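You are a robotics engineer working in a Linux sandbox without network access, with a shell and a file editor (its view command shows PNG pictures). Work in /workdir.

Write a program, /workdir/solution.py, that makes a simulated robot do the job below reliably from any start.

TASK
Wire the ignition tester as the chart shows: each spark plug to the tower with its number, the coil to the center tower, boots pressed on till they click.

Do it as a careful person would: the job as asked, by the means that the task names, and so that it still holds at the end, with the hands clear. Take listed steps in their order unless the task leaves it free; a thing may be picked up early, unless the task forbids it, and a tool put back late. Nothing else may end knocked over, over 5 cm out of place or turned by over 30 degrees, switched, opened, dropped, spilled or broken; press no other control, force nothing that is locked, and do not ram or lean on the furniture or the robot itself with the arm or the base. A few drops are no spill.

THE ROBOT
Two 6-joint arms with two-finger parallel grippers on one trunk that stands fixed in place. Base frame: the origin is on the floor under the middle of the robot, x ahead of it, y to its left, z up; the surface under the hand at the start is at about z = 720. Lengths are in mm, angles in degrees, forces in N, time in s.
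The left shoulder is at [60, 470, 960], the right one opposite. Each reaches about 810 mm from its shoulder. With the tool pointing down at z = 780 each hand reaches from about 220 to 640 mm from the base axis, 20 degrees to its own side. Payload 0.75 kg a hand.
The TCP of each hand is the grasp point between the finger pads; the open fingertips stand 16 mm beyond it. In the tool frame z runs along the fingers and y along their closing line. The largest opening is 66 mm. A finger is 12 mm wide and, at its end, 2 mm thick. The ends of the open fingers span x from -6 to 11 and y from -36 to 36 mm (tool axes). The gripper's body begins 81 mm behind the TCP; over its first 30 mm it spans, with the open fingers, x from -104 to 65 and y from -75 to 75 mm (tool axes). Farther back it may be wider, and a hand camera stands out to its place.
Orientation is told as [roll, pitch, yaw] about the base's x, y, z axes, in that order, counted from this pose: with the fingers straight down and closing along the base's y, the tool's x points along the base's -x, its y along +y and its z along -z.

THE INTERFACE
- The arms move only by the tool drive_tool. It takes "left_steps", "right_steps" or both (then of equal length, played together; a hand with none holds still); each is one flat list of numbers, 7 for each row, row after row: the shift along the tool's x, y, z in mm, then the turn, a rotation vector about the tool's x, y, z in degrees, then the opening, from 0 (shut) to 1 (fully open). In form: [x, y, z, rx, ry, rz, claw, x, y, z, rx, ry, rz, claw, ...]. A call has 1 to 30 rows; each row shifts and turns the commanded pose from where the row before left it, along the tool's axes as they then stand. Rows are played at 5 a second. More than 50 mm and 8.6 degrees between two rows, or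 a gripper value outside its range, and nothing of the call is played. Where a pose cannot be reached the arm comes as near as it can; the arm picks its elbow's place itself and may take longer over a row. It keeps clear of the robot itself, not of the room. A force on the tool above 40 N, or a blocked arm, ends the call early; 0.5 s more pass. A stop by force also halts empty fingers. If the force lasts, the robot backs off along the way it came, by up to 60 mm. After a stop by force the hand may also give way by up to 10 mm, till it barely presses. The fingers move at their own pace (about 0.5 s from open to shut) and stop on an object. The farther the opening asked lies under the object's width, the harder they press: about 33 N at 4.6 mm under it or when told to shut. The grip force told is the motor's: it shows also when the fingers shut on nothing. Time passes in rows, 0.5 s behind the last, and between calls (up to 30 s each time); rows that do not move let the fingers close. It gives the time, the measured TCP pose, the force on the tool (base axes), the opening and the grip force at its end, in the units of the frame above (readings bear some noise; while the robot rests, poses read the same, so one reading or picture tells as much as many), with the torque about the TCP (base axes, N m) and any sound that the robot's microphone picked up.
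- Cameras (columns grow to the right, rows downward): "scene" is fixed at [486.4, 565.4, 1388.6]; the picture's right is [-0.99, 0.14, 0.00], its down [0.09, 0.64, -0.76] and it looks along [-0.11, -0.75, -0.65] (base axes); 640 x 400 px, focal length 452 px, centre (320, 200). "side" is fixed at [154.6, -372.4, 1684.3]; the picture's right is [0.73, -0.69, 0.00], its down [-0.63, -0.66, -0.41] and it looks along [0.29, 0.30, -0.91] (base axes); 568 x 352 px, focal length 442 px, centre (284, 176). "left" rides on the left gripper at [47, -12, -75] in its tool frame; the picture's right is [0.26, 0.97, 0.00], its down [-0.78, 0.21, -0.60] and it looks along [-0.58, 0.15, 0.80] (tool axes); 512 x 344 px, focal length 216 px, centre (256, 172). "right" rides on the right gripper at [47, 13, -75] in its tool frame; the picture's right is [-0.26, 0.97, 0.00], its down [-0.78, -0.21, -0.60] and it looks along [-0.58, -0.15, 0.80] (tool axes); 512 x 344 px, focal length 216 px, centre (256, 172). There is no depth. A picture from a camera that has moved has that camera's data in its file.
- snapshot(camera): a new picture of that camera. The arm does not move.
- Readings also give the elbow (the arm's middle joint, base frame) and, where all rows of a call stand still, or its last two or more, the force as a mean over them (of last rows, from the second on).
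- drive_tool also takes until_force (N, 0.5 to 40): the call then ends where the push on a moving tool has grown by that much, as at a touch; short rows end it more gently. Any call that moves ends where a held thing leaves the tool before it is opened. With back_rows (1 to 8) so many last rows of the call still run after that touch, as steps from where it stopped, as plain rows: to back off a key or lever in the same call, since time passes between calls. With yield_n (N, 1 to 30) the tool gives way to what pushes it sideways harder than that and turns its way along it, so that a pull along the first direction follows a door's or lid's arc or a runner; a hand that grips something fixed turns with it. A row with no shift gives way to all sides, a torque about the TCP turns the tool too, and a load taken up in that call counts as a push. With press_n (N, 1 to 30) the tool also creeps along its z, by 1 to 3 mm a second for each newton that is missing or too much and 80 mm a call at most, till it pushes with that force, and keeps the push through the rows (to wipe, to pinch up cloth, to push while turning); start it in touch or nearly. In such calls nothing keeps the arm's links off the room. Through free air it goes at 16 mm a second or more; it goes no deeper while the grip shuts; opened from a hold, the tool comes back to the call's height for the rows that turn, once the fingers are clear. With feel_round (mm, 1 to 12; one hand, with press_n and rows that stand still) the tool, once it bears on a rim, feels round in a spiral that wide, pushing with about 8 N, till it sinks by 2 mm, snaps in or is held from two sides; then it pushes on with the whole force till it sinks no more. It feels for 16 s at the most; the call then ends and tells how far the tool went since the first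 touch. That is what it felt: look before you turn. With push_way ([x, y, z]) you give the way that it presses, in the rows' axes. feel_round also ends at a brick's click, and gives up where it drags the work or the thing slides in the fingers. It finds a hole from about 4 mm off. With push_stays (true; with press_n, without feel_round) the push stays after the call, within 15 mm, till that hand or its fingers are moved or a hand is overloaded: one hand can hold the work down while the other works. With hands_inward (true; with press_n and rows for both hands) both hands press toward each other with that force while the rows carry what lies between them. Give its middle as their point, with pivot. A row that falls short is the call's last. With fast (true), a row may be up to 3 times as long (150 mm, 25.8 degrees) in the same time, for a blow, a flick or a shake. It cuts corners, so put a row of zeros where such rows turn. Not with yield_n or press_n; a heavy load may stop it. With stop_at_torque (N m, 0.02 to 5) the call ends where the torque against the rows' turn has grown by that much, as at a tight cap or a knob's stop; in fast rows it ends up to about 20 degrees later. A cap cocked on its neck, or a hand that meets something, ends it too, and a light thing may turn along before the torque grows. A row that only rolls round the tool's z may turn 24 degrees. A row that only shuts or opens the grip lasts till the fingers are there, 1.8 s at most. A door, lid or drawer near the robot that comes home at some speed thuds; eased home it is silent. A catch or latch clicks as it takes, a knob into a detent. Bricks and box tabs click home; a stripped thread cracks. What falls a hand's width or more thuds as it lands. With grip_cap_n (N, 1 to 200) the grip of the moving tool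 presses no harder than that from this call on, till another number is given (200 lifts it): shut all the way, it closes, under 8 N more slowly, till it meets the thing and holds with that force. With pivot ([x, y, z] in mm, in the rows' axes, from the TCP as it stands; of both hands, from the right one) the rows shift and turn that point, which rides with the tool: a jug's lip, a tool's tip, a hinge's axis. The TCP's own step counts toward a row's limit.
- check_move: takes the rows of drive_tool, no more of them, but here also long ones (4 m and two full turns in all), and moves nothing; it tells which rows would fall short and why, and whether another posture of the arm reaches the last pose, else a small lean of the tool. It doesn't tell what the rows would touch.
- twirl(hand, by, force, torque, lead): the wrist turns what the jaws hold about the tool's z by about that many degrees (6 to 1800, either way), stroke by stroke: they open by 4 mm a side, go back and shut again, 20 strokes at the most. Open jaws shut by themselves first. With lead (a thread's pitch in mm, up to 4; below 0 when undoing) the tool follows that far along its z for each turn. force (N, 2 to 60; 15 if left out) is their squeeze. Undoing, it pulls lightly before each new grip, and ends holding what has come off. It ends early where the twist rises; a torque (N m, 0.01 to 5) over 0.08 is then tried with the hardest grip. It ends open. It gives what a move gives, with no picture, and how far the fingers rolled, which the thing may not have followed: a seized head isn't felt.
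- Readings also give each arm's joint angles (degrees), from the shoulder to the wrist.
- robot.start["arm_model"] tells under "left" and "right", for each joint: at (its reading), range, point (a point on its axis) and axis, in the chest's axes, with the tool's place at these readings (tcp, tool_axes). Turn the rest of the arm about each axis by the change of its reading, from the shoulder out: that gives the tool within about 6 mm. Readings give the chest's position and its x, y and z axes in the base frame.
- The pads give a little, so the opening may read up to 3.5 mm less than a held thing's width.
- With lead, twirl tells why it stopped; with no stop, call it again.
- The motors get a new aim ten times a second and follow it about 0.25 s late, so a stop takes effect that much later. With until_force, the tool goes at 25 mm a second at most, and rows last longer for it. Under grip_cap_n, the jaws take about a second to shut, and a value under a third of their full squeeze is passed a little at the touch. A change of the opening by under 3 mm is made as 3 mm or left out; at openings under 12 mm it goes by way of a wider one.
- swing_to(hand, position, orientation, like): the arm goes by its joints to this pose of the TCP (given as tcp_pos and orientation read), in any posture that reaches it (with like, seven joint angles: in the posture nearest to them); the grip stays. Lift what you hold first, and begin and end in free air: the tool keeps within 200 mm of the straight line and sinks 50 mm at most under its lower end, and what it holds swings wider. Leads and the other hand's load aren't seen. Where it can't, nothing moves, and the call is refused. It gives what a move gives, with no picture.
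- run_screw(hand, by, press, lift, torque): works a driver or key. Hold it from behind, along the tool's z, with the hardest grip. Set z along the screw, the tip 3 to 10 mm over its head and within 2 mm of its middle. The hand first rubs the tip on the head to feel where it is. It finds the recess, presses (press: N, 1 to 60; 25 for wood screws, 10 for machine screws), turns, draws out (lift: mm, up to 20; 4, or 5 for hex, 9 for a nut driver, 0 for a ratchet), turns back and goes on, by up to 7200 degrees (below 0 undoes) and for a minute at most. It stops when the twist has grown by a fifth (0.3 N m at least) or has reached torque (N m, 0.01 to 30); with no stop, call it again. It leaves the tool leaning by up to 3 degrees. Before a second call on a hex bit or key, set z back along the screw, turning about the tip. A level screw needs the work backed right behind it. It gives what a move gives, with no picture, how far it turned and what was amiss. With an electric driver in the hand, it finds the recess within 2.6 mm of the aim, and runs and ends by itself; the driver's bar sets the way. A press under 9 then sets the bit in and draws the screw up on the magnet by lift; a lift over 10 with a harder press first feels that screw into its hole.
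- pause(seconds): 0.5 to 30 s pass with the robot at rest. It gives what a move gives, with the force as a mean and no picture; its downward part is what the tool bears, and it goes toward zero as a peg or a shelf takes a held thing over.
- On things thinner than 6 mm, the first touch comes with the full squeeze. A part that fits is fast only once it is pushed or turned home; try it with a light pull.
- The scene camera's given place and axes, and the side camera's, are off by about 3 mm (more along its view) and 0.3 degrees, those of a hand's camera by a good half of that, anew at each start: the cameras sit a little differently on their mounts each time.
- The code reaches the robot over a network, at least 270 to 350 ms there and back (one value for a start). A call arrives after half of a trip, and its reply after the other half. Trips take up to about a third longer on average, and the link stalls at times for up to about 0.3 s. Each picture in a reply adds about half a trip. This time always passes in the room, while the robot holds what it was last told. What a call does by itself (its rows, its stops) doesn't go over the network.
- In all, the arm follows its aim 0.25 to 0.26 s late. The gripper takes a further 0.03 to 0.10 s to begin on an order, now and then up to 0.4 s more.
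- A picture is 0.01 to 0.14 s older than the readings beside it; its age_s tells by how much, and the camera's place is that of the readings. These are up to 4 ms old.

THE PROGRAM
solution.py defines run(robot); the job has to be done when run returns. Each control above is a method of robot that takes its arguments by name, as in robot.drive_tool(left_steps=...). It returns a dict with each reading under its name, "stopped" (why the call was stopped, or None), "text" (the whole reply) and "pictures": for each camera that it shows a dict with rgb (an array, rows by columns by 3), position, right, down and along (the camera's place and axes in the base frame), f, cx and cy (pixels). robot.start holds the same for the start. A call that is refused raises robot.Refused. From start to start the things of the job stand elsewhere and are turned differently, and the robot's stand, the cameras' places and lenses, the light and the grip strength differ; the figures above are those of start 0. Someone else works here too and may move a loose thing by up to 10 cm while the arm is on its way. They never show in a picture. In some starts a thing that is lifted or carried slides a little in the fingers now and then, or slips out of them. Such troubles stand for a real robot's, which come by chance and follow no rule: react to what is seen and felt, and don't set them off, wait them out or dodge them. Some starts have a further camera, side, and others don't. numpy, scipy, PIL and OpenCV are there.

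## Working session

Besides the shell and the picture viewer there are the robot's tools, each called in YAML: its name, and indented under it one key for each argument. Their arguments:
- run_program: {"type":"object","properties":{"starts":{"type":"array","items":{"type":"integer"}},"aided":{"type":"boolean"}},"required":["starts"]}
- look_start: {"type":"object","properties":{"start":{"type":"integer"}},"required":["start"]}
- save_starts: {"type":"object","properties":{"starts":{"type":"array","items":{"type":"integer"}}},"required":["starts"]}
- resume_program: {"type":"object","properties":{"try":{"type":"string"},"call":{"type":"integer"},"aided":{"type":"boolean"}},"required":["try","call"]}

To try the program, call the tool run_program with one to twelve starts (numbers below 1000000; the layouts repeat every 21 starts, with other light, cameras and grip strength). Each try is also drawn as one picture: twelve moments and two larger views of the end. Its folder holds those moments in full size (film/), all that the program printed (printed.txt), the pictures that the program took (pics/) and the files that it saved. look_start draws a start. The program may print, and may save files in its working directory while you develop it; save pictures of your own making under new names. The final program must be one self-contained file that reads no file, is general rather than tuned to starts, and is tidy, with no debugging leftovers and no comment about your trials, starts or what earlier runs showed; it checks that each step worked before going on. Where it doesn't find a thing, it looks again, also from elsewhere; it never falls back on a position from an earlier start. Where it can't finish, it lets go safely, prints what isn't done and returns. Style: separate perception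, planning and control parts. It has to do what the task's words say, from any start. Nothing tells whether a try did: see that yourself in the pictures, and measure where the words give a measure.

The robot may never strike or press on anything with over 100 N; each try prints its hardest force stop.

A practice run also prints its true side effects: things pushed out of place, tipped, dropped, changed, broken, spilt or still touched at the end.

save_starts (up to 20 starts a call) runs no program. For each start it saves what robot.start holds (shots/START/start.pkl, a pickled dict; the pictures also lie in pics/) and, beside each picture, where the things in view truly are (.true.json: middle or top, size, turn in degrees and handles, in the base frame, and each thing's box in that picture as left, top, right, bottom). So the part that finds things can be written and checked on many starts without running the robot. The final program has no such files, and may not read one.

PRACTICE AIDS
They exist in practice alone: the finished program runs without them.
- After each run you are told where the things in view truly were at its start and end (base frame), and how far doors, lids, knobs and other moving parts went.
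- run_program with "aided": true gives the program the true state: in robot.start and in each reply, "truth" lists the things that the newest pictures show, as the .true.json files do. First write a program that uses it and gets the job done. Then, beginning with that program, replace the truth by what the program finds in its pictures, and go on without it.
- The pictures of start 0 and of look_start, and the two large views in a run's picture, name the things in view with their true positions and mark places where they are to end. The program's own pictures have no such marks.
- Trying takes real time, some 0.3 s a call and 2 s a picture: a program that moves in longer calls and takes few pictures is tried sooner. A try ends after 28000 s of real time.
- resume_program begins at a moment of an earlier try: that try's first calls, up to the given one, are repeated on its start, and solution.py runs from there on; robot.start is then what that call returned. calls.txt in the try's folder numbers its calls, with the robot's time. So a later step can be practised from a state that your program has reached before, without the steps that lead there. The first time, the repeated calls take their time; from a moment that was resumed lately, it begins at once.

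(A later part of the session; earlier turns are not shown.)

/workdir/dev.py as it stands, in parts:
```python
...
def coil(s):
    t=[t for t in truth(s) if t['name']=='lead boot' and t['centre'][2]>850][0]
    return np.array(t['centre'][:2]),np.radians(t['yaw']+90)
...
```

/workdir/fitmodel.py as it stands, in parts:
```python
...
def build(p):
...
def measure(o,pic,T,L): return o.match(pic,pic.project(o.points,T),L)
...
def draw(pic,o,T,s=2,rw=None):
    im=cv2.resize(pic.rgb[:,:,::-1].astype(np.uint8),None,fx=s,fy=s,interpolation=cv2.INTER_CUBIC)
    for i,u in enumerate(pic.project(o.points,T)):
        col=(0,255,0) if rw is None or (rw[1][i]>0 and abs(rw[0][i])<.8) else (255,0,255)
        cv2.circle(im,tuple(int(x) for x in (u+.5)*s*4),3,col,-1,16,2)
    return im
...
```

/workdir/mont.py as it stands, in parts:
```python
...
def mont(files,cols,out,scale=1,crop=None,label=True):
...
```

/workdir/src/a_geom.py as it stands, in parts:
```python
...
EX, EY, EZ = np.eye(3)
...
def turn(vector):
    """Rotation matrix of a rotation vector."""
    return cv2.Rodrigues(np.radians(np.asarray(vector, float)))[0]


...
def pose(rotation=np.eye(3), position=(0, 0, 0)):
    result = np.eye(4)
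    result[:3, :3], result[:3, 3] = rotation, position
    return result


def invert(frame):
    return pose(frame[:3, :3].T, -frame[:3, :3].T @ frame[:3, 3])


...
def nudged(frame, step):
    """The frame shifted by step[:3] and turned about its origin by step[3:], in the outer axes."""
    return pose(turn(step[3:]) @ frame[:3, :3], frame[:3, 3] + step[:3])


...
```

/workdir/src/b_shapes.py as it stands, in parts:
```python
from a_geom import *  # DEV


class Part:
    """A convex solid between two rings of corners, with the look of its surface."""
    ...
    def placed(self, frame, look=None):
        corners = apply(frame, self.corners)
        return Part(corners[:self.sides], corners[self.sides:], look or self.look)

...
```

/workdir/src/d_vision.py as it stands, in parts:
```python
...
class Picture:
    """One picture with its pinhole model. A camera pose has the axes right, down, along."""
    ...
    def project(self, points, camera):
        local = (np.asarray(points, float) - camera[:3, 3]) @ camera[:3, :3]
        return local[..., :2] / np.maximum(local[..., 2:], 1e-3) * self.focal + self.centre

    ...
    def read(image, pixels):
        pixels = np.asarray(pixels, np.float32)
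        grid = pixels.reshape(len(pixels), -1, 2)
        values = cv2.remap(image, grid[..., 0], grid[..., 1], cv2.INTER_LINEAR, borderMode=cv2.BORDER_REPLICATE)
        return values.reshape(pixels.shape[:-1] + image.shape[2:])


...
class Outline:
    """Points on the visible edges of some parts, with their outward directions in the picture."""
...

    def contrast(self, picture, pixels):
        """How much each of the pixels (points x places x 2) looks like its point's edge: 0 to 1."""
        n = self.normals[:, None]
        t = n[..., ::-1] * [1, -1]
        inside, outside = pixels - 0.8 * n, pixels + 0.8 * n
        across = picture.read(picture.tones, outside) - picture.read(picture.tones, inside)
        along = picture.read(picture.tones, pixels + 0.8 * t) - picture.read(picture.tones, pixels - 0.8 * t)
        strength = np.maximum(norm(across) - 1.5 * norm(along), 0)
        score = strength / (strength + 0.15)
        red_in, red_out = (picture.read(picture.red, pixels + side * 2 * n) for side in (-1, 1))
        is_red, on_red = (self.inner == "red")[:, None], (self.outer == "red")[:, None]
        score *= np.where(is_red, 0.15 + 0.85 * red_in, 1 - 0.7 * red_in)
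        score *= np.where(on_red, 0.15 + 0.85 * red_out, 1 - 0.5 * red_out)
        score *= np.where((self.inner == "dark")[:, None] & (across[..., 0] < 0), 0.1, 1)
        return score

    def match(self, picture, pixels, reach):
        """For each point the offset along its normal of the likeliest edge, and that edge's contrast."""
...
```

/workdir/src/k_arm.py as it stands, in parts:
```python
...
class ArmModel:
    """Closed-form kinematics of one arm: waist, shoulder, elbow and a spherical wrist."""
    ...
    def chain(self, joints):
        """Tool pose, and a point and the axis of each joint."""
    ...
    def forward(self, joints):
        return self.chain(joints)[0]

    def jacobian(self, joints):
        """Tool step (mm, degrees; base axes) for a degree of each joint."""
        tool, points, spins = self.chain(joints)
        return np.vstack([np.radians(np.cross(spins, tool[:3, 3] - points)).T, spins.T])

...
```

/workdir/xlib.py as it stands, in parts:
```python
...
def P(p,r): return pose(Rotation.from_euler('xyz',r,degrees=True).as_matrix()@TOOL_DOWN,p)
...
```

View /workdir/v/a.png

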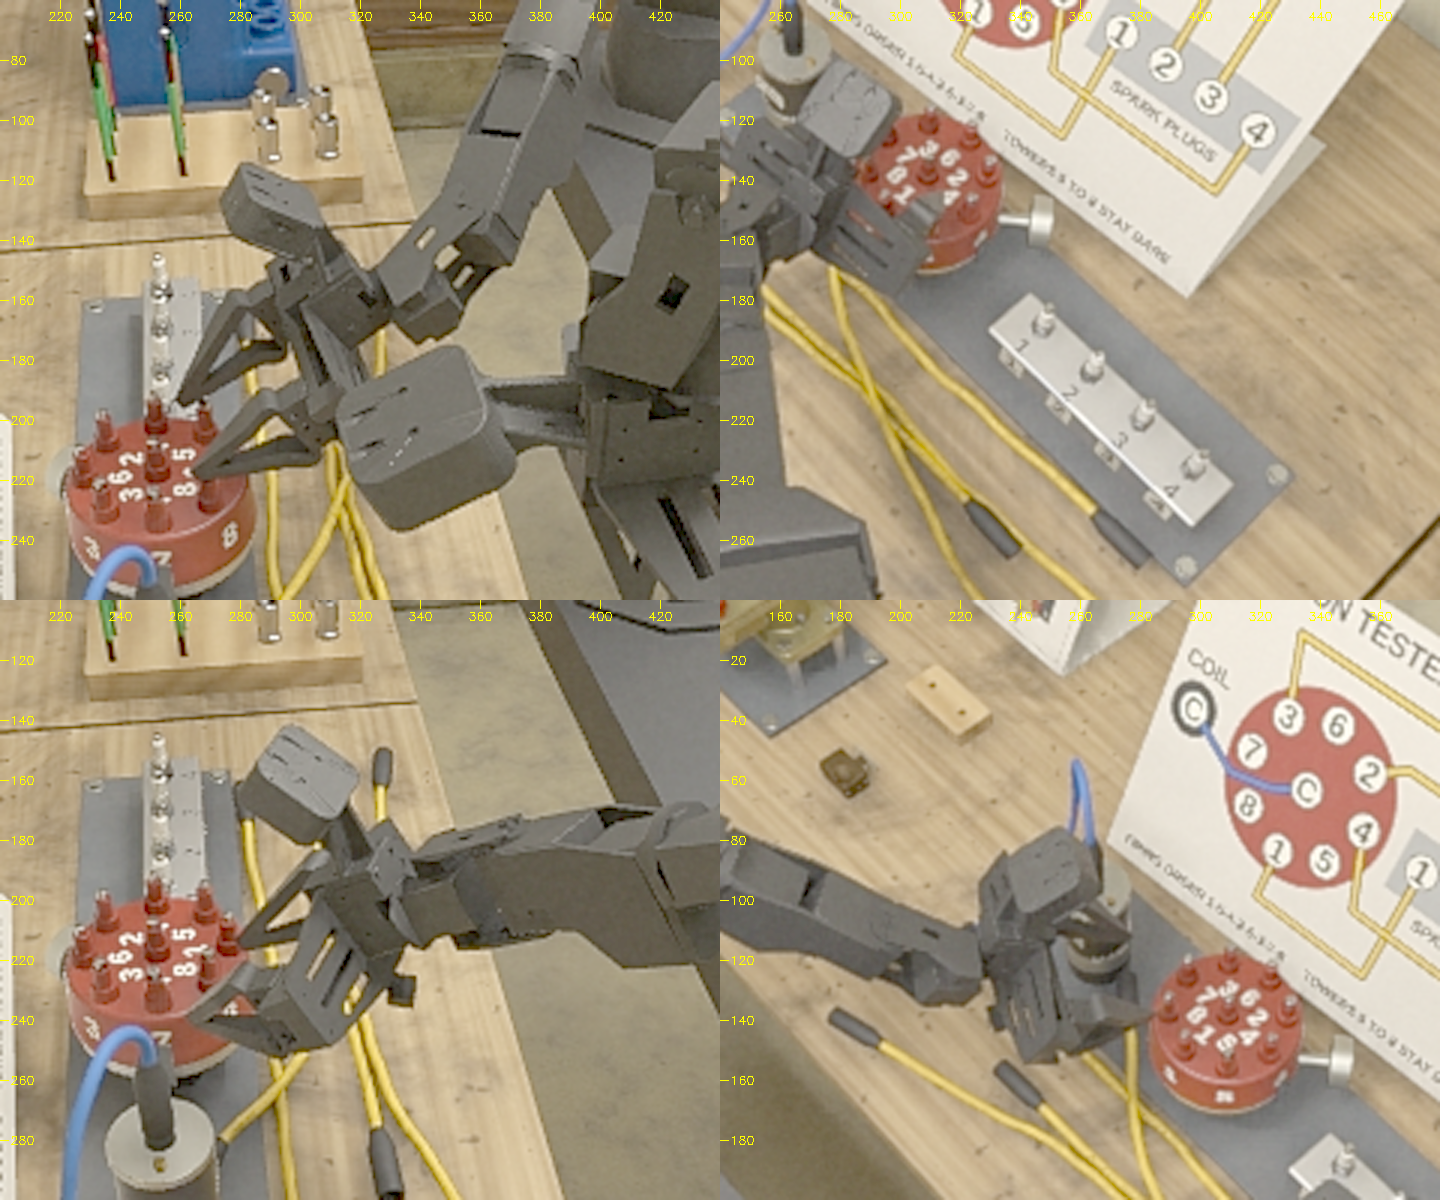

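```bash
cd /workdir; cat >> src/d_vision.py <<'E'


class Fit:
    """Aligns the outline of some parts with a picture.

    view(x) is the camera's pose among the parts for the unknowns x, each of which is expected to lie
    within about -1 to 1. Blinds are parts fixed to the camera that hide what is behind them.
    """

    EDGE_NOISE = 1.5

    def __init__(self, picture, parts, view, unknowns, blinds=(), tries=8):
        self.picture, self.parts, self.view, self.blinds = picture, parts, view, blinds
        self.x = np.zeros(unknowns)
        self.information = np.zeros((unknowns, unknowns))
        self.quality, self.count = 0.0, 0
        outline = self._outline(self.x)
        if len(outline.points) >= 12:
            guesses = [self._refine(outline, x, (6, 4, 2.5)) for x in self._search(outline, tries)]
            self.x = max(guesses, key=lambda x: self._merit(outline, x))
            for reach in (4, 2):
                outline = self._outline(self.x)
                if len(outline.points) >= 12:
                    self.x = self._refine(outline, self.x, (reach, 2))
                    offsets, scores = outline.match(picture, picture.project(outline.points, view(self.x)), 2)
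                    agree = (scores > 0.2) & (np.abs(offsets) < 1)
                    self.quality, self.count = agree.mean(), agree.sum()
        self.outline, self.camera = outline, view(self.x)

    def _outline(self, x):
        camera = self.view(x)
        return Outline(self.parts, [part.placed(camera) for part in self.blinds], self.picture, camera)

    def _linearise(self, points, x):
        pixels = self.picture.project(points, self.view(x))
        slopes = [self.picture.project(points, self.view(x + 0.01 * e)) - pixels for e in np.eye(len(x))]
        return pixels, np.stack(slopes, 2) / 0.01

    def _search(self, outline, tries):
        """Starting values: the best of many draws, judged on a blurred picture."""
        few = outline.thinned(160)
        pixels, slopes = self._linearise(few.points, self.x)
        metric = np.einsum("pik,pil->kl", slopes, slopes) / len(pixels)
        wander = np.sqrt(np.trace(metric))
        if wander < 1.5:
            return [self.x]
        random = np.random.default_rng(0)
        draws = random.normal(size=(int(np.clip(wander ** 2 * 12, 200, 3000)), len(self.x))) * 1.3
        for blur, scatter in ((3, 0.35), (2, 0.15), (1.5, 0)):
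            contrast = few.contrast(self.picture, pixels[:, None] + np.einsum("pik,dk->pdi", slopes, draws), blur)
            merit = contrast.mean(0) - 0.003 * np.sum(draws ** 2, 1)
            best = []
            while len(best) < (tries if scatter == 0 else 3 * tries) and merit.max() > -np.inf:
                best.append(draws[merit.argmax()])
                apart = draws - best[-1]
                merit[np.einsum("dk,kl,dl->d", apart, metric, apart) < (1.2 * blur) ** 2] = -np.inf
            draws = np.vstack([best] + [x + scatter * random.normal(size=(40, len(x))) for x in best])
        return [self.x] + best

    def _refine(self, outline, x, reaches):
        for reach in reaches:
            pixels, slopes = self._linearise(outline.points, x)
            offsets, scores = outline.match(self.picture, pixels, reach)
            rows, step = np.einsum("pi,pik->pk", outline.normals, slopes), np.zeros(len(x))
            for _ in range(5):
                weights = scores / (1 + ((offsets - rows @ step) / (0.35 * reach)) ** 2) ** 2 / self.EDGE_NOISE ** 2
                self.information = rows.T @ (rows * weights[:, None])
                step = np.linalg.solve(self.information + np.eye(len(x)), rows.T @ (weights * offsets) - x)
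            x = x + step
        return x

    def _merit(self, outline, x):
        offsets, scores = outline.match(self.picture, self.picture.project(outline.points, self.view(x)), 2)
        return np.mean(scores * np.exp(-0.5 * offsets ** 2)) - 0.003 * x @ x
E
python3 - <<'E'
s=open('/workdir/src/d_vision.py').read()
s=s.replace('import *  # DEV\n','import *  # DEV\nimport copy  # DEV\n',1)
s=s.replace('''    def contrast(self, picture, pixels):
        """How much each of the pixels (points x places x 2) looks like its point's edge: 0 to 1."""
        n = self.normals[:, None]
''','''    def thinned(self, most):
        few, every = copy.copy(self), int(np.ceil(len(self.points) / most))
        few.points, few.normals = self.points[::every], self.normals[::every]
        few.inner, few.outer = self.inner[::every], self.outer[::every]
        return few

    def contrast(self, picture, pixels, blur=1):
        """How much each of the pixels (points x places x 2) looks like its point's edge: 0 to 1."""
        tones = picture.tones if blur == 1 else cv2.GaussianBlur(picture.tones, (0, 0), 0.6 * blur)
        n = self.normals[:, None] * blur
''').replace('picture.read(picture.tones,','picture.read(tones,').replace("side * 2 * n) for side","side * (1 + 1 / blur) * n) for side")
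open('/workdir/src/d_vision.py','w').write(s)
E
cat > src/c_models.py <<'E'
from b_shapes import *  # DEV


def finger_parts(opening, look="screen"):
    """The two fingers in the tool frame."""
    parts = []
    for side in (-1, 1):
        place = lambda ring: np.array(ring, float) * [1, side, 1] + [0, side * opening / 2, 0]
        parts.append(Part(place([[9, 0, 17.5], [9, 2.5, 17.5], [2, 2.5, 12.5], [2, 0, 12.5]]),
                          place([[24.5, 3, -52], [24.5, 36, -52], [-22, 36, -62], [-22, 0, -62]]), look))
        knuckle = [[29 + 9 * np.cos(a), 0, -53 + 9 * np.sin(a)] for a in np.arange(10) * np.pi / 5]
        parts.append(Part(place(np.add(knuckle, [0, 4, 0])), place(np.add(knuckle, [0, 37, 0])), look))
        parts.append(Part(place([[30, 3, -53], [30, 39, -53], [-22, 39, -58], [-22, 0, -58]]),
                          place([[12, 0, -73], [12, 39, -73], [-22, 39, -73], [-22, 0, -73]]), look))
    return parts
E
cat > ana1.py <<'E'
from xlib import *
from fitmodel import *
from c_models import *
import time
p,_=pickle.load(open('fit.pkl','rb'))
for k in p:
    if 'z' in k and k!='bodyz': p[k]+=4.3
    else: p[k]*=50/50.3 if k not in('R',) else 1
parts=build(p)
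def dq_view(m,q,Tt,cam_in_tool,tool,sig):
    return lambda x: invert(Tt)@nudged(tool,x*sig)@cam_in_tool
out={}
for run,s in (('004_start3',3),('004_start10',10),('004_start7',7)):
    log=pickle.load(open(f'runs/{run}/log.pkl','rb'));c,a=coil(s); Tt=pose(turn(EZ*np.degrees(a)),[*c,720])@pose(position=[0,-150,0])
    ims=[];res=[]
    for k,l in enumerate(log):
        h=l['cam'];pic=Picture(l['pic']);tool=P(l['st'][h+'_tcp_pos'],l['st'][h+'_orientation']);M=invert(tool)@pic.told
        bl=[f.placed(invert(M)) for f in finger_parts(l['st'][h+'_grip_width'])]
        sig=np.array([5,5,5,2.5,2.5,2.5]);t=time.time()
        F=Fit(pic,parts,lambda x: invert(Tt)@nudged(tool,x*sig)@M,6,bl)
        sd=np.sqrt(np.diag(np.linalg.inv(F.information+np.eye(6))))*sig
        res.append((k,F.x*sig,F.information/np.outer(sig,sig),F.quality,F.count))
        if s==10: print(k,h[0],l['tag'][:3],F.x*sig,'sd',sd.round(1),'q%.2f'%F.quality,F.count,'%.1fs'%(time.time()-t))
        im=draw(pic,F.outline,F.camera,1,measure(F.outline,pic,F.camera,2))
        for b in bl: cv2.polylines(im,[cv2.convexHull(pic.project(b.corners,np.eye(4)).clip(-3000,3000).astype(np.int32))],True,(255,255,0))
        ims.append(im)
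    out[run]=(Tt,res)
    if s==10: mont([ims[k] for k in (0,2,5,8,14,15,28,34,36,40,46,50)],4,'v/a.png')
pickle.dump(out,open('ana1.pkl','wb'))
E
export OMP_NUM_THREADS=1 OPENBLAS_NUM_THREADS=1; python3 ana1.py
```

```text
Traceback (most recent call last):
  File "/workdir/ana1.py", line 24, in <module>
    im=draw(pic,F.outline,F.camera,1,measure(F.outline,pic,F.camera,2))
                                     ~~~~~~~^^^^^^^^^^^^^^^^^^^^^^^^^^
  File "/workdir/fitmodel.py", line 26, in measure
    def measure(o,pic,T,L): return o.match(pic,pic.project(o.points,T),L)
                                   ~~~~~~~^^^^^^^^^^^^^^^^^^^^^^^^^^^^^^^
  File "/workdir/src/d_vision.py", line 126, in match
    profile = sum(picture.read(picture.smooth, line + side * n[..., ::-1] * [1, -1]) for side in (-0.8, 0, 0.8))
  File "/workdir/src/d_vision.py", line 126, in <genexpr>
    profile = sum(picture.read(picture.smooth, line + side * n[..., ::-1] * [1, -1]) for side in (-0.8, 0, 0.8))
                  ~~~~~~~~~~~~^^^^^^^^^^^^^^^^^^^^^^^^^^^^^^^^^^^^^^^^^^^^^^^^^^^^^^
  File "/workdir/src/d_vision.py", line 41, in read
    grid = pixels.reshape(len(pixels), -1, 2)
ValueError: cannot reshape array of size 0 into shape (0,newaxis,2)
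```

View /workdir/v/a.png

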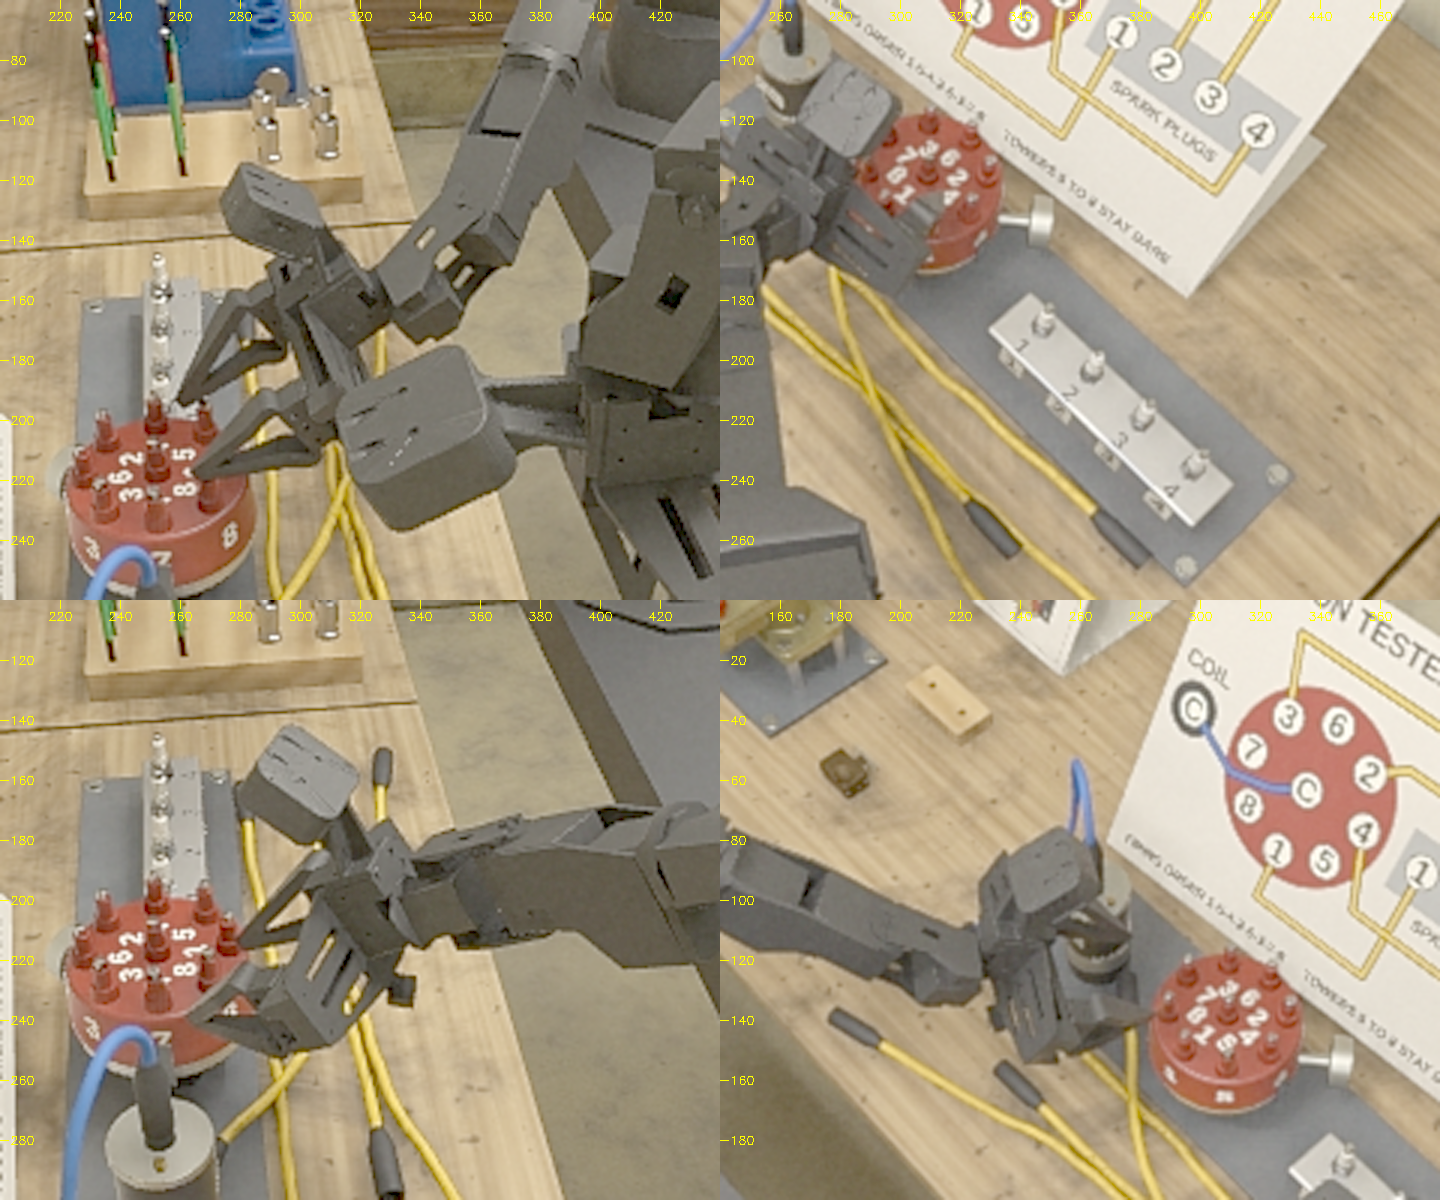

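```bash
cd /workdir; python3 - <<'E'
s=open('/workdir/src/d_vision.py').read()
s=s.replace('''        grid = pixels.reshape(len(pixels), -1, 2)
''','''        if not pixels.size:
            return np.zeros(pixels.shape[:-1] + image.shape[2:], np.float32)
        grid = pixels.reshape(len(pixels), -1, 2)
''')
open('/workdir/src/d_vision.py','w').write(s)
E
export OMP_NUM_THREADS=1 OPENBLAS_NUM_THREADS=1; python3 ana1.py | sed 's/  */ /g'
```

```text
0 r fin [1.78 2.57 1.67 4.7 0.98 2.04] sd [2. 2.4 1.7 0.5 0.4 0.2] q0.70 391 0.3s
1 r fin [1.17 2.51 1.98 4.76 0.89 2.08] sd [2.2 2.8 2. 0.5 0.5 0.2] q0.72 327 0.3s
2 r fin [0.32 3. 0.41 4.65 0.68 2.1 ] sd [2.8 3. 2.5 0.6 0.6 0.2] q0.71 247 0.2s
3 r fin [ 0.62 3.39 -0.56 4.49 0.74 2.07] sd [4.4 4.4 4.2 0.8 0.9 0.3] q0.68 165 0.2s
4 l fin [0. 0. 0. 0. 0. 0.] sd [5. 5. 5. 2.5 2.5 2.5] q0.00 0 0.0s
5 l fin [0. 0. 0. 0. 0. 0.] sd [5. 5. 5. 2.5 2.5 2.5] q0.00 0 0.0s
6 l fin [0. 0. 0. 0. 0. 0.] sd [5. 5. 5. 2.5 2.5 2.5] q0.00 0 0.0s
7 r pos [-2.73 -8.68 -2.95 0.71 2.86 0.17] sd [0.4 0.3 0.3 0.2 0.2 0.1] q0.56 230 0.2s
8 r pos [-3.88 -7.45 -5.54 2.1 3.41 1.38] sd [0.4 0.3 0.3 0.1 0.2 0.1] q0.68 247 0.2s
9 r pos [-4.4 -6.24 -5.23 0.85 3.54 0.71] sd [0.5 0.4 0.4 0.3 0.3 0.3] q0.53 118 0.2s
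10 r pos [-2.54 -6.71 -3.67 2.03 2.86 1.88] sd [0.4 0.5 0.5 0.4 0.3 0.4] q0.63 117 0.2s
11 r pos [-3.72 -7.76 -6.68 1.73 3.83 1.66] sd [0.4 0.2 0.3 0.1 0.2 0.1] q0.68 262 0.2s
12 r pos [-6.04 -8.54 -7.69 1.78 3.42 0.29] sd [0.5 0.3 0.7 0.2 0.2 0.2] q0.65 326 0.3s
13 r pos [ -5.72 -12.34 -5.54 1.23 3.13 -0.35] sd [0.8 0.4 0.7 0.3 0.2 0.4] q0.68 163 0.2s
14 r pos [ -7.31 -12.56 -6.25 1.57 3.32 -0.22] sd [1. 0.5 0.8 0.4 0.2 0.8] q0.68 117 0.2s
15 r pos [ -4.08 -14.89 -6.85 -1.47 1.17 1.65] sd [3.2 1.2 2. 1.3 1.1 1.7] q0.63 29 0.1s
16 r pos [-3.3 -7.78 -4.35 1.45 3.1 0.9 ] sd [0.3 0.2 0.2 0.1 0.2 0.1] q0.61 333 0.3s
17 r pos [-2.51 -6.95 0.11 1.59 2.15 0.66] sd [1. 0.6 0.7 0.4 0.4 0.4] q0.62 137 0.2s
18 r pos [-5.36 -7.41 -4.69 0.14 1.55 0.29] sd [2. 1.2 0.8 0.9 1.1 1. ] q0.39 47 0.1s
19 r pos [-2.74 -6.19 -6.22 1.82 3.55 2.19] sd [0.4 0.3 0.4 0.2 0.3 0.2] q0.67 181 0.2s
20 r pos [-3.12 -7.73 -5. 1.48 3.35 1.4 ] sd [0.4 0.4 0.3 0.2 0.2 0.2] q0.68 185 0.2s
21 r pos [ -4.86 -11.71 -6.38 0.92 3.38 -0.35] sd [0.7 0.3 0.6 0.3 0.2 0.3] q0.63 176 0.2s
22 r pos [ -4.8 -15.18 -5.14 0.38 3.09 -0.97] sd [0.4 0.4 0.3 0.3 0.2 0.3] q0.65 160 0.2s
23 r pos [ -5.56 -12.79 -5.51 1.2 2.82 -0.55] sd [0.9 0.4 0.7 0.3 0.3 0.5] q0.72 118 0.2s
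24 r pos [ -5.08 -11.89 -6.5 0.24 1.37 1.76] sd [3.3 1.1 2.4 1.1 1.2 1.5] q0.62 31 0.1s
25 r pos [-1.77 -8.76 -0.88 0.56 1.76 0.02] sd [0.5 0.3 0.3 0.2 0.3 0.2] q0.55 195 0.2s
26 r pos [-0. -7.55 6.35 1.44 0.55 0.13] sd [0.8 0.5 0.6 0.3 0.4 0.2] q0.68 167 0.2s
27 r pos [ 4.67 -8.27 7.1 1.96 -0.78 0.04] sd [2.4 1.3 2.1 0.9 1.1 0.6] q0.63 38 0.2s
28 r pos [ 4.62 -7.92 8.12 1.52 -0.21 -0.23] sd [1.1 0.4 0.8 0.4 0.6 0.5] q0.65 58 0.2s
29 r pos [-1.44 -7.88 0.42 0.99 1.62 0.54] sd [0.6 0.4 0.4 0.3 0.4 0.2] q0.57 152 0.2s
30 r pos [ 4.08 -0.09 5.07 1.87 -2.74 -1.44] sd [2.3 1.7 2.8 1.2 0.4 1. ] q0.30 27 0.2s
31 r pos [ 2.17 -5.34 -3.56 -2.26 3.11 1.09] sd [1.5 1.4 1.5 0.4 0.3 0.3] q0.24 60 0.2s
32 r pos [ 6.27 -4.72 5.88 2.63 -1.33 -0.06] sd [1.4 1.8 1.7 0.4 0.3 0.2] q0.69 105 0.2s
33 r top [0.64 5.15 3.62 5.09 1.26 1.12] sd [1.1 1.7 1.6 0.3 0.3 0.2] q0.66 325 0.3s
34 r top [0.79 4.73 4.08 5.04 0.16 0.75] sd [1.8 2.2 1.9 0.3 0.4 0.2] q0.55 237 0.2s
35 r top [1.95 1.69 5.08 4.5 0.64 0.89] sd [0.9 1.1 1.1 0.2 0.3 0.2] q0.61 440 0.3s
36 r top [0.15 2.27 3.81 5.93 1.36 1.52] sd [1.4 2. 2.2 0.5 0.5 0.3] q0.58 92 0.2s
37 r top [0.83 1.55 0.98 4.44 1. 1.69] sd [1.4 1.7 1.2 0.4 0.4 0.2] q0.78 476 0.3s
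38 r top [-0.02 0.2 4.18 4.69 1.07 1.98] sd [0.8 0.8 0.7 0.2 0.2 0.1] q0.64 526 0.3s
39 r top [ 3.63 1.3 5.48 4.67 -0.51 0.55] sd [1.3 1.4 1.3 0.2 0.4 0.2] q0.60 379 0.3s
40 r top [-1.87 0.04 0.45 4.7 2.49 2.81] sd [1.2 0.8 0.8 0.2 0.3 0.1] q0.61 415 0.3s
41 r top [-2.81 -0.79 1.71 4.33 2.33 1.6 ] sd [1.1 0.7 1. 0.2 0.4 0.2] q0.58 325 0.3s
42 r top [ 7.36 0.03 2.88 4.1 -2.04 0.08] sd [1.1 1.2 1.3 0.4 0.4 0.1] q0.71 371 0.3s
43 r top [ 6.65 0.45 2.95 3.82 -1.68 0.91] sd [1.7 1.9 1.9 0.4 0.5 0.2] q0.71 367 0.2s
44 r top [ 6.32 0.75 4.08 4.17 -1.84 0.77] sd [1.2 1.2 1.3 0.3 0.3 0.1] q0.61 407 0.3s
45 l top [0.61 0.06 0.14 1.8 0.47 2.16] sd [1.2 0.9 1.1 0.2 0.3 0.2] q0.59 303 0.2s
46 l top [ 1.38 -0.04 2.54 1.84 -1.22 3.45] sd [1.5 0.9 1.2 0.3 0.4 0.2] q0.71 250 0.2s
47 l top [-0.01 1.29 1.82 1.64 -0.98 3.08] sd [2.2 1.6 2. 0.3 0.4 0.3] q0.63 213 0.2s
48 l top [-3.92 -1.29 4.72 1.24 -2.39 2.64] sd [3.2 1.8 2.7 0.3 0.7 0.3] q0.86 152 0.2s
49 l top [ 1.66 -0.1 2.78 1.39 0.22 2.32] sd [1.1 1.1 1.1 0.2 0.3 0.2] q0.58 237 0.2s
50 l top [ 0.11 -0.72 -0.15 2.09 0.59 2.61] sd [1.4 1. 1.4 0.2 0.3 0.2] q0.68 248 0.2s
51 l top [ 1.22 0.88 0.6 0.92 -1.98 2.08] sd [4.5 3.8 4.1 0.6 0.7 0.8] q0.84 64 0.1s
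52 l top [-0.05 1.17 2.5 1.01 -1.3 2.57] sd [2.2 1.5 2.5 0.4 0.5 0.3] q0.65 228 0.2s
53 l top [ 2.85 -0.34 3.73 1.41 -2.07 2.99] sd [1.9 1.7 2.2 0.3 0.4 0.3] q0.61 263 0.2s
54 l top [ 0.11 -0.23 2.28 2.11 -0.19 2.63] sd [1.9 1.4 2. 0.3 0.4 0.3] q0.64 257 0.2s
```

```bash
cd /workdir; cat > ana2.py <<'E'
from xlib import *
out=pickle.load(open('ana1.pkl','rb'));st0=pickle.load(open('shots/0/start.pkl','rb'))
def torques(m,q):
    T,pts,ax=m.chain(q)
    C=[((pts[1]+pts[2])/2,.9,1),((pts[2]+pts[3])/2,.9,2),(T[:3,3]-110*T[:3,2]-10*T[:3,0],.8,5)]
    return np.array([sum(w*9.81e-3*-np.cross(ax[j],c-pts[j])[2] for c,w,last in C if j<=last) for j in range(6)])
def cols(m,q,Tt,kinds):
    T=m.forward(q);J=m.jacobian(q);tau=torques(m,q);A=[];R=T[:3,:3]
    r=T[:3,3]-Tt[:3,3]
    A.append(np.c_[np.r_[EX,0,0,0]*4,np.r_[EY,0,0,0]*4,np.r_[EZ,0,0,0]*2,np.r_[np.radians(np.cross(EZ,r)),EZ]*.7])
    Z=np.zeros((3,3))
    if 'off' in kinds: A.append(J*2)
    if 'tool' in kinds: A.append(np.block([[R*8,Z],[Z,R*3]]))
    if 'sag' in kinds: A.append((J*tau/[1,8,4,.5,.8,.1])[:,1:])
    if 'lash' in kinds: A.append((J*np.tanh(tau/.05))[:,1:]*.5)
    if 'scale' in kinds: A.append(J*(q-[30,30,90,0,50,50])/100)
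    if 'base' in kinds: A.append(np.stack([np.r_[np.radians(np.cross(e,T[:3,3]-m.shoulder)),e] for e in (EX,EY)],1))
    if 'wrist' in kinds: _,pts,ax=m.chain(q);A.append(np.stack([np.r_[np.radians(np.cross(e,T[:3,3]-pts[3])),e] for e in (np.cross(ax[3],ax[4]),np.cross(ax[4],ax[5]),np.cross(ax[2],ax[3]))],1))
    return np.hstack(A)
for kinds in (['off'],['tool'],['off','tool'],['off','tool','sag'],['off','tool','lash'],['off','tool','scale'],['off','tool','sag','lash'],['off','tool','sag','lash','scale','base','wrist']):
    print(kinds)
    for run,(Tt,res) in out.items():
        log=pickle.load(open(f'runs/{run}/log.pkl','rb'));m=ArmModel(st0,'right');D=[]
        for k,x,I,qual,n in res:
            if log[k]['cam']!='right' or qual<.5 or n<100: continue
            q=np.array(log[k]['st']['right_joint angles'])[m.REAL_JOINTS]
            I0=np.diag(1/np.array([5,5,5,2.5,2.5,2.5])**2);C=np.linalg.inv(I+I0)+np.diag([.3,.3,.3,.1,.1,.1])**2
            D.append((cols(m,q,Tt,kinds),x,np.linalg.inv(C),log[k]['tag']))
        w=np.ones(len(D))
        for it in range(5):
            H=sum(wi*A.T@W@A for wi,(A,x,W,_) in zip(w,D))+np.eye(D[0][0].shape[1]);th=np.linalg.solve(H,sum(wi*A.T@W@x for wi,(A,x,W,_) in zip(w,D)))
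            chi=np.array([(x-A@th)@W@(x-A@th) for A,x,W,_ in D]);w=1/(1+chi/30)
        E=np.array([x-A@th for A,x,W,t in D if t=='post'])
        print('  ',len(D),'chi med %.1f'%np.median(chi),'rms',np.sqrt((E**2).mean(0)),*([th] if kinds in(['off','tool'],['off','tool','sag','lash']) else []))
E
python3 ana2.py | sed 's/  */ /g'
```

```text
['off']
 27 chi med 4.2 rms [0.41 0.92 0.48 0.34 0.16 0.24]
 34 chi med 8.9 rms [1.07 1.31 1.16 0.35 0.28 0.32]
 26 chi med 6.2 rms [1.49 0.82 1.22 0.4 0.22 0.47]
['tool']
 27 chi med 52.4 rms [1.53 1.3 1.08 0.54 0.54 0.72]
 34 chi med 331.8 rms [4.73 3.92 3.99 0.9 1.63 1.65]
 26 chi med 82.6 rms [1.41 2.68 3.62 0.68 1.29 0.74]
['off', 'tool']
 27 chi med 2.6 rms [0.4 0.63 0.39 0.32 0.16 0.25] [ 0.27 0.27 1.34 0.05 0.19 0.13 0.05 -0.63 -0.05 0.44 -0.22 -0.16 -0.01 -0.02 0.04 0.66]
 34 chi med 4.0 rms [0.6 0.98 0.99 0.33 0.2 0.29] [-1.09 -1.17 -0.6 0.29 -0.51 -0.16 -0.02 2.1 -1. -0.52 -0.19 -0.32 -0.02 -0.01 0.11 -0.78]
 26 chi med 3.0 rms [1.43 0.79 1.06 0.37 0.16 0.5 ] [ 1.67 1.04 0.24 0.85 -0.33 -0.04 0.13 0.27 1.24 0.25 -0.15 -0.07 -0.2 0.03 0.07 0.37]
['off', 'tool', 'sag']
 27 chi med 2.1 rms [0.38 0.64 0.41 0.32 0.16 0.25]
 34 chi med 3.0 rms [0.56 0.94 0.96 0.34 0.18 0.28]
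 26 chi med 2.9 rms [1.4 0.74 1.03 0.34 0.16 0.48]
['off', 'tool', 'lash']
 27 chi med 2.1 rms [0.39 0.64 0.39 0.31 0.16 0.26]
 34 chi med 4.0 rms [0.56 0.96 0.98 0.33 0.2 0.3 ]
 26 chi med 3.0 rms [1.42 0.72 1.07 0.36 0.16 0.48]
['off', 'tool', 'scale']
 27 chi med 2.0 rms [0.38 0.62 0.4 0.32 0.17 0.25]
 34 chi med 3.1 rms [0.59 0.66 1.02 0.34 0.19 0.27]
 26 chi med 2.2 rms [1.27 0.59 1.15 0.37 0.16 0.46]
['off', 'tool', 'sag', 'lash']
 27 chi med 2.0 rms [0.39 0.64 0.41 0.32 0.16 0.25] [ 0.3 0.31 0.93 0.05 0.19 0.02 0.07 -0.63 -0.05 0.44 -0.23 -0.17 -0.03 -0.02 0.06 0.66 0.12 0.03 -0.04 -0.04 0.04 0.01 0.02 -0.04 0.01 0.12]
 34 chi med 2.8 rms [0.55 0.95 0.96 0.34 0.18 0.27] [-1.13 -1.23 -0.1 0.33 -0.49 -0.16 0.04 2.13 -0.98 -0.52 -0.26 -0.31 0.03 -0.01 0.07 -0.78 0.1 -0.13 0.06 0.93 0.28 -0.04 0.01 0.04 -0.15 0.25]
 26 chi med 3.0 rms [1.4 0.71 1.05 0.35 0.16 0.47] [ 1.62 1.01 0.39 0.82 -0.33 -0.06 0.11 0.27 1.21 0.25 -0.16 -0.07 -0.17 0.04 0.07 0.37 0.05 0.05 -0.01 0.06 0.01 -0.02 0.03 0.02 0.08 -0.11]
['off', 'tool', 'sag', 'lash', 'scale', 'base', 'wrist']
 27 chi med 2.4 rms [0.36 0.61 0.43 0.3 0.15 0.25]
 34 chi med 1.4 rms [0.54 0.76 0.82 0.34 0.18 0.26]
 26 chi med 2.1 rms [1.19 0.49 1.06 0.36 0.16 0.39]
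```

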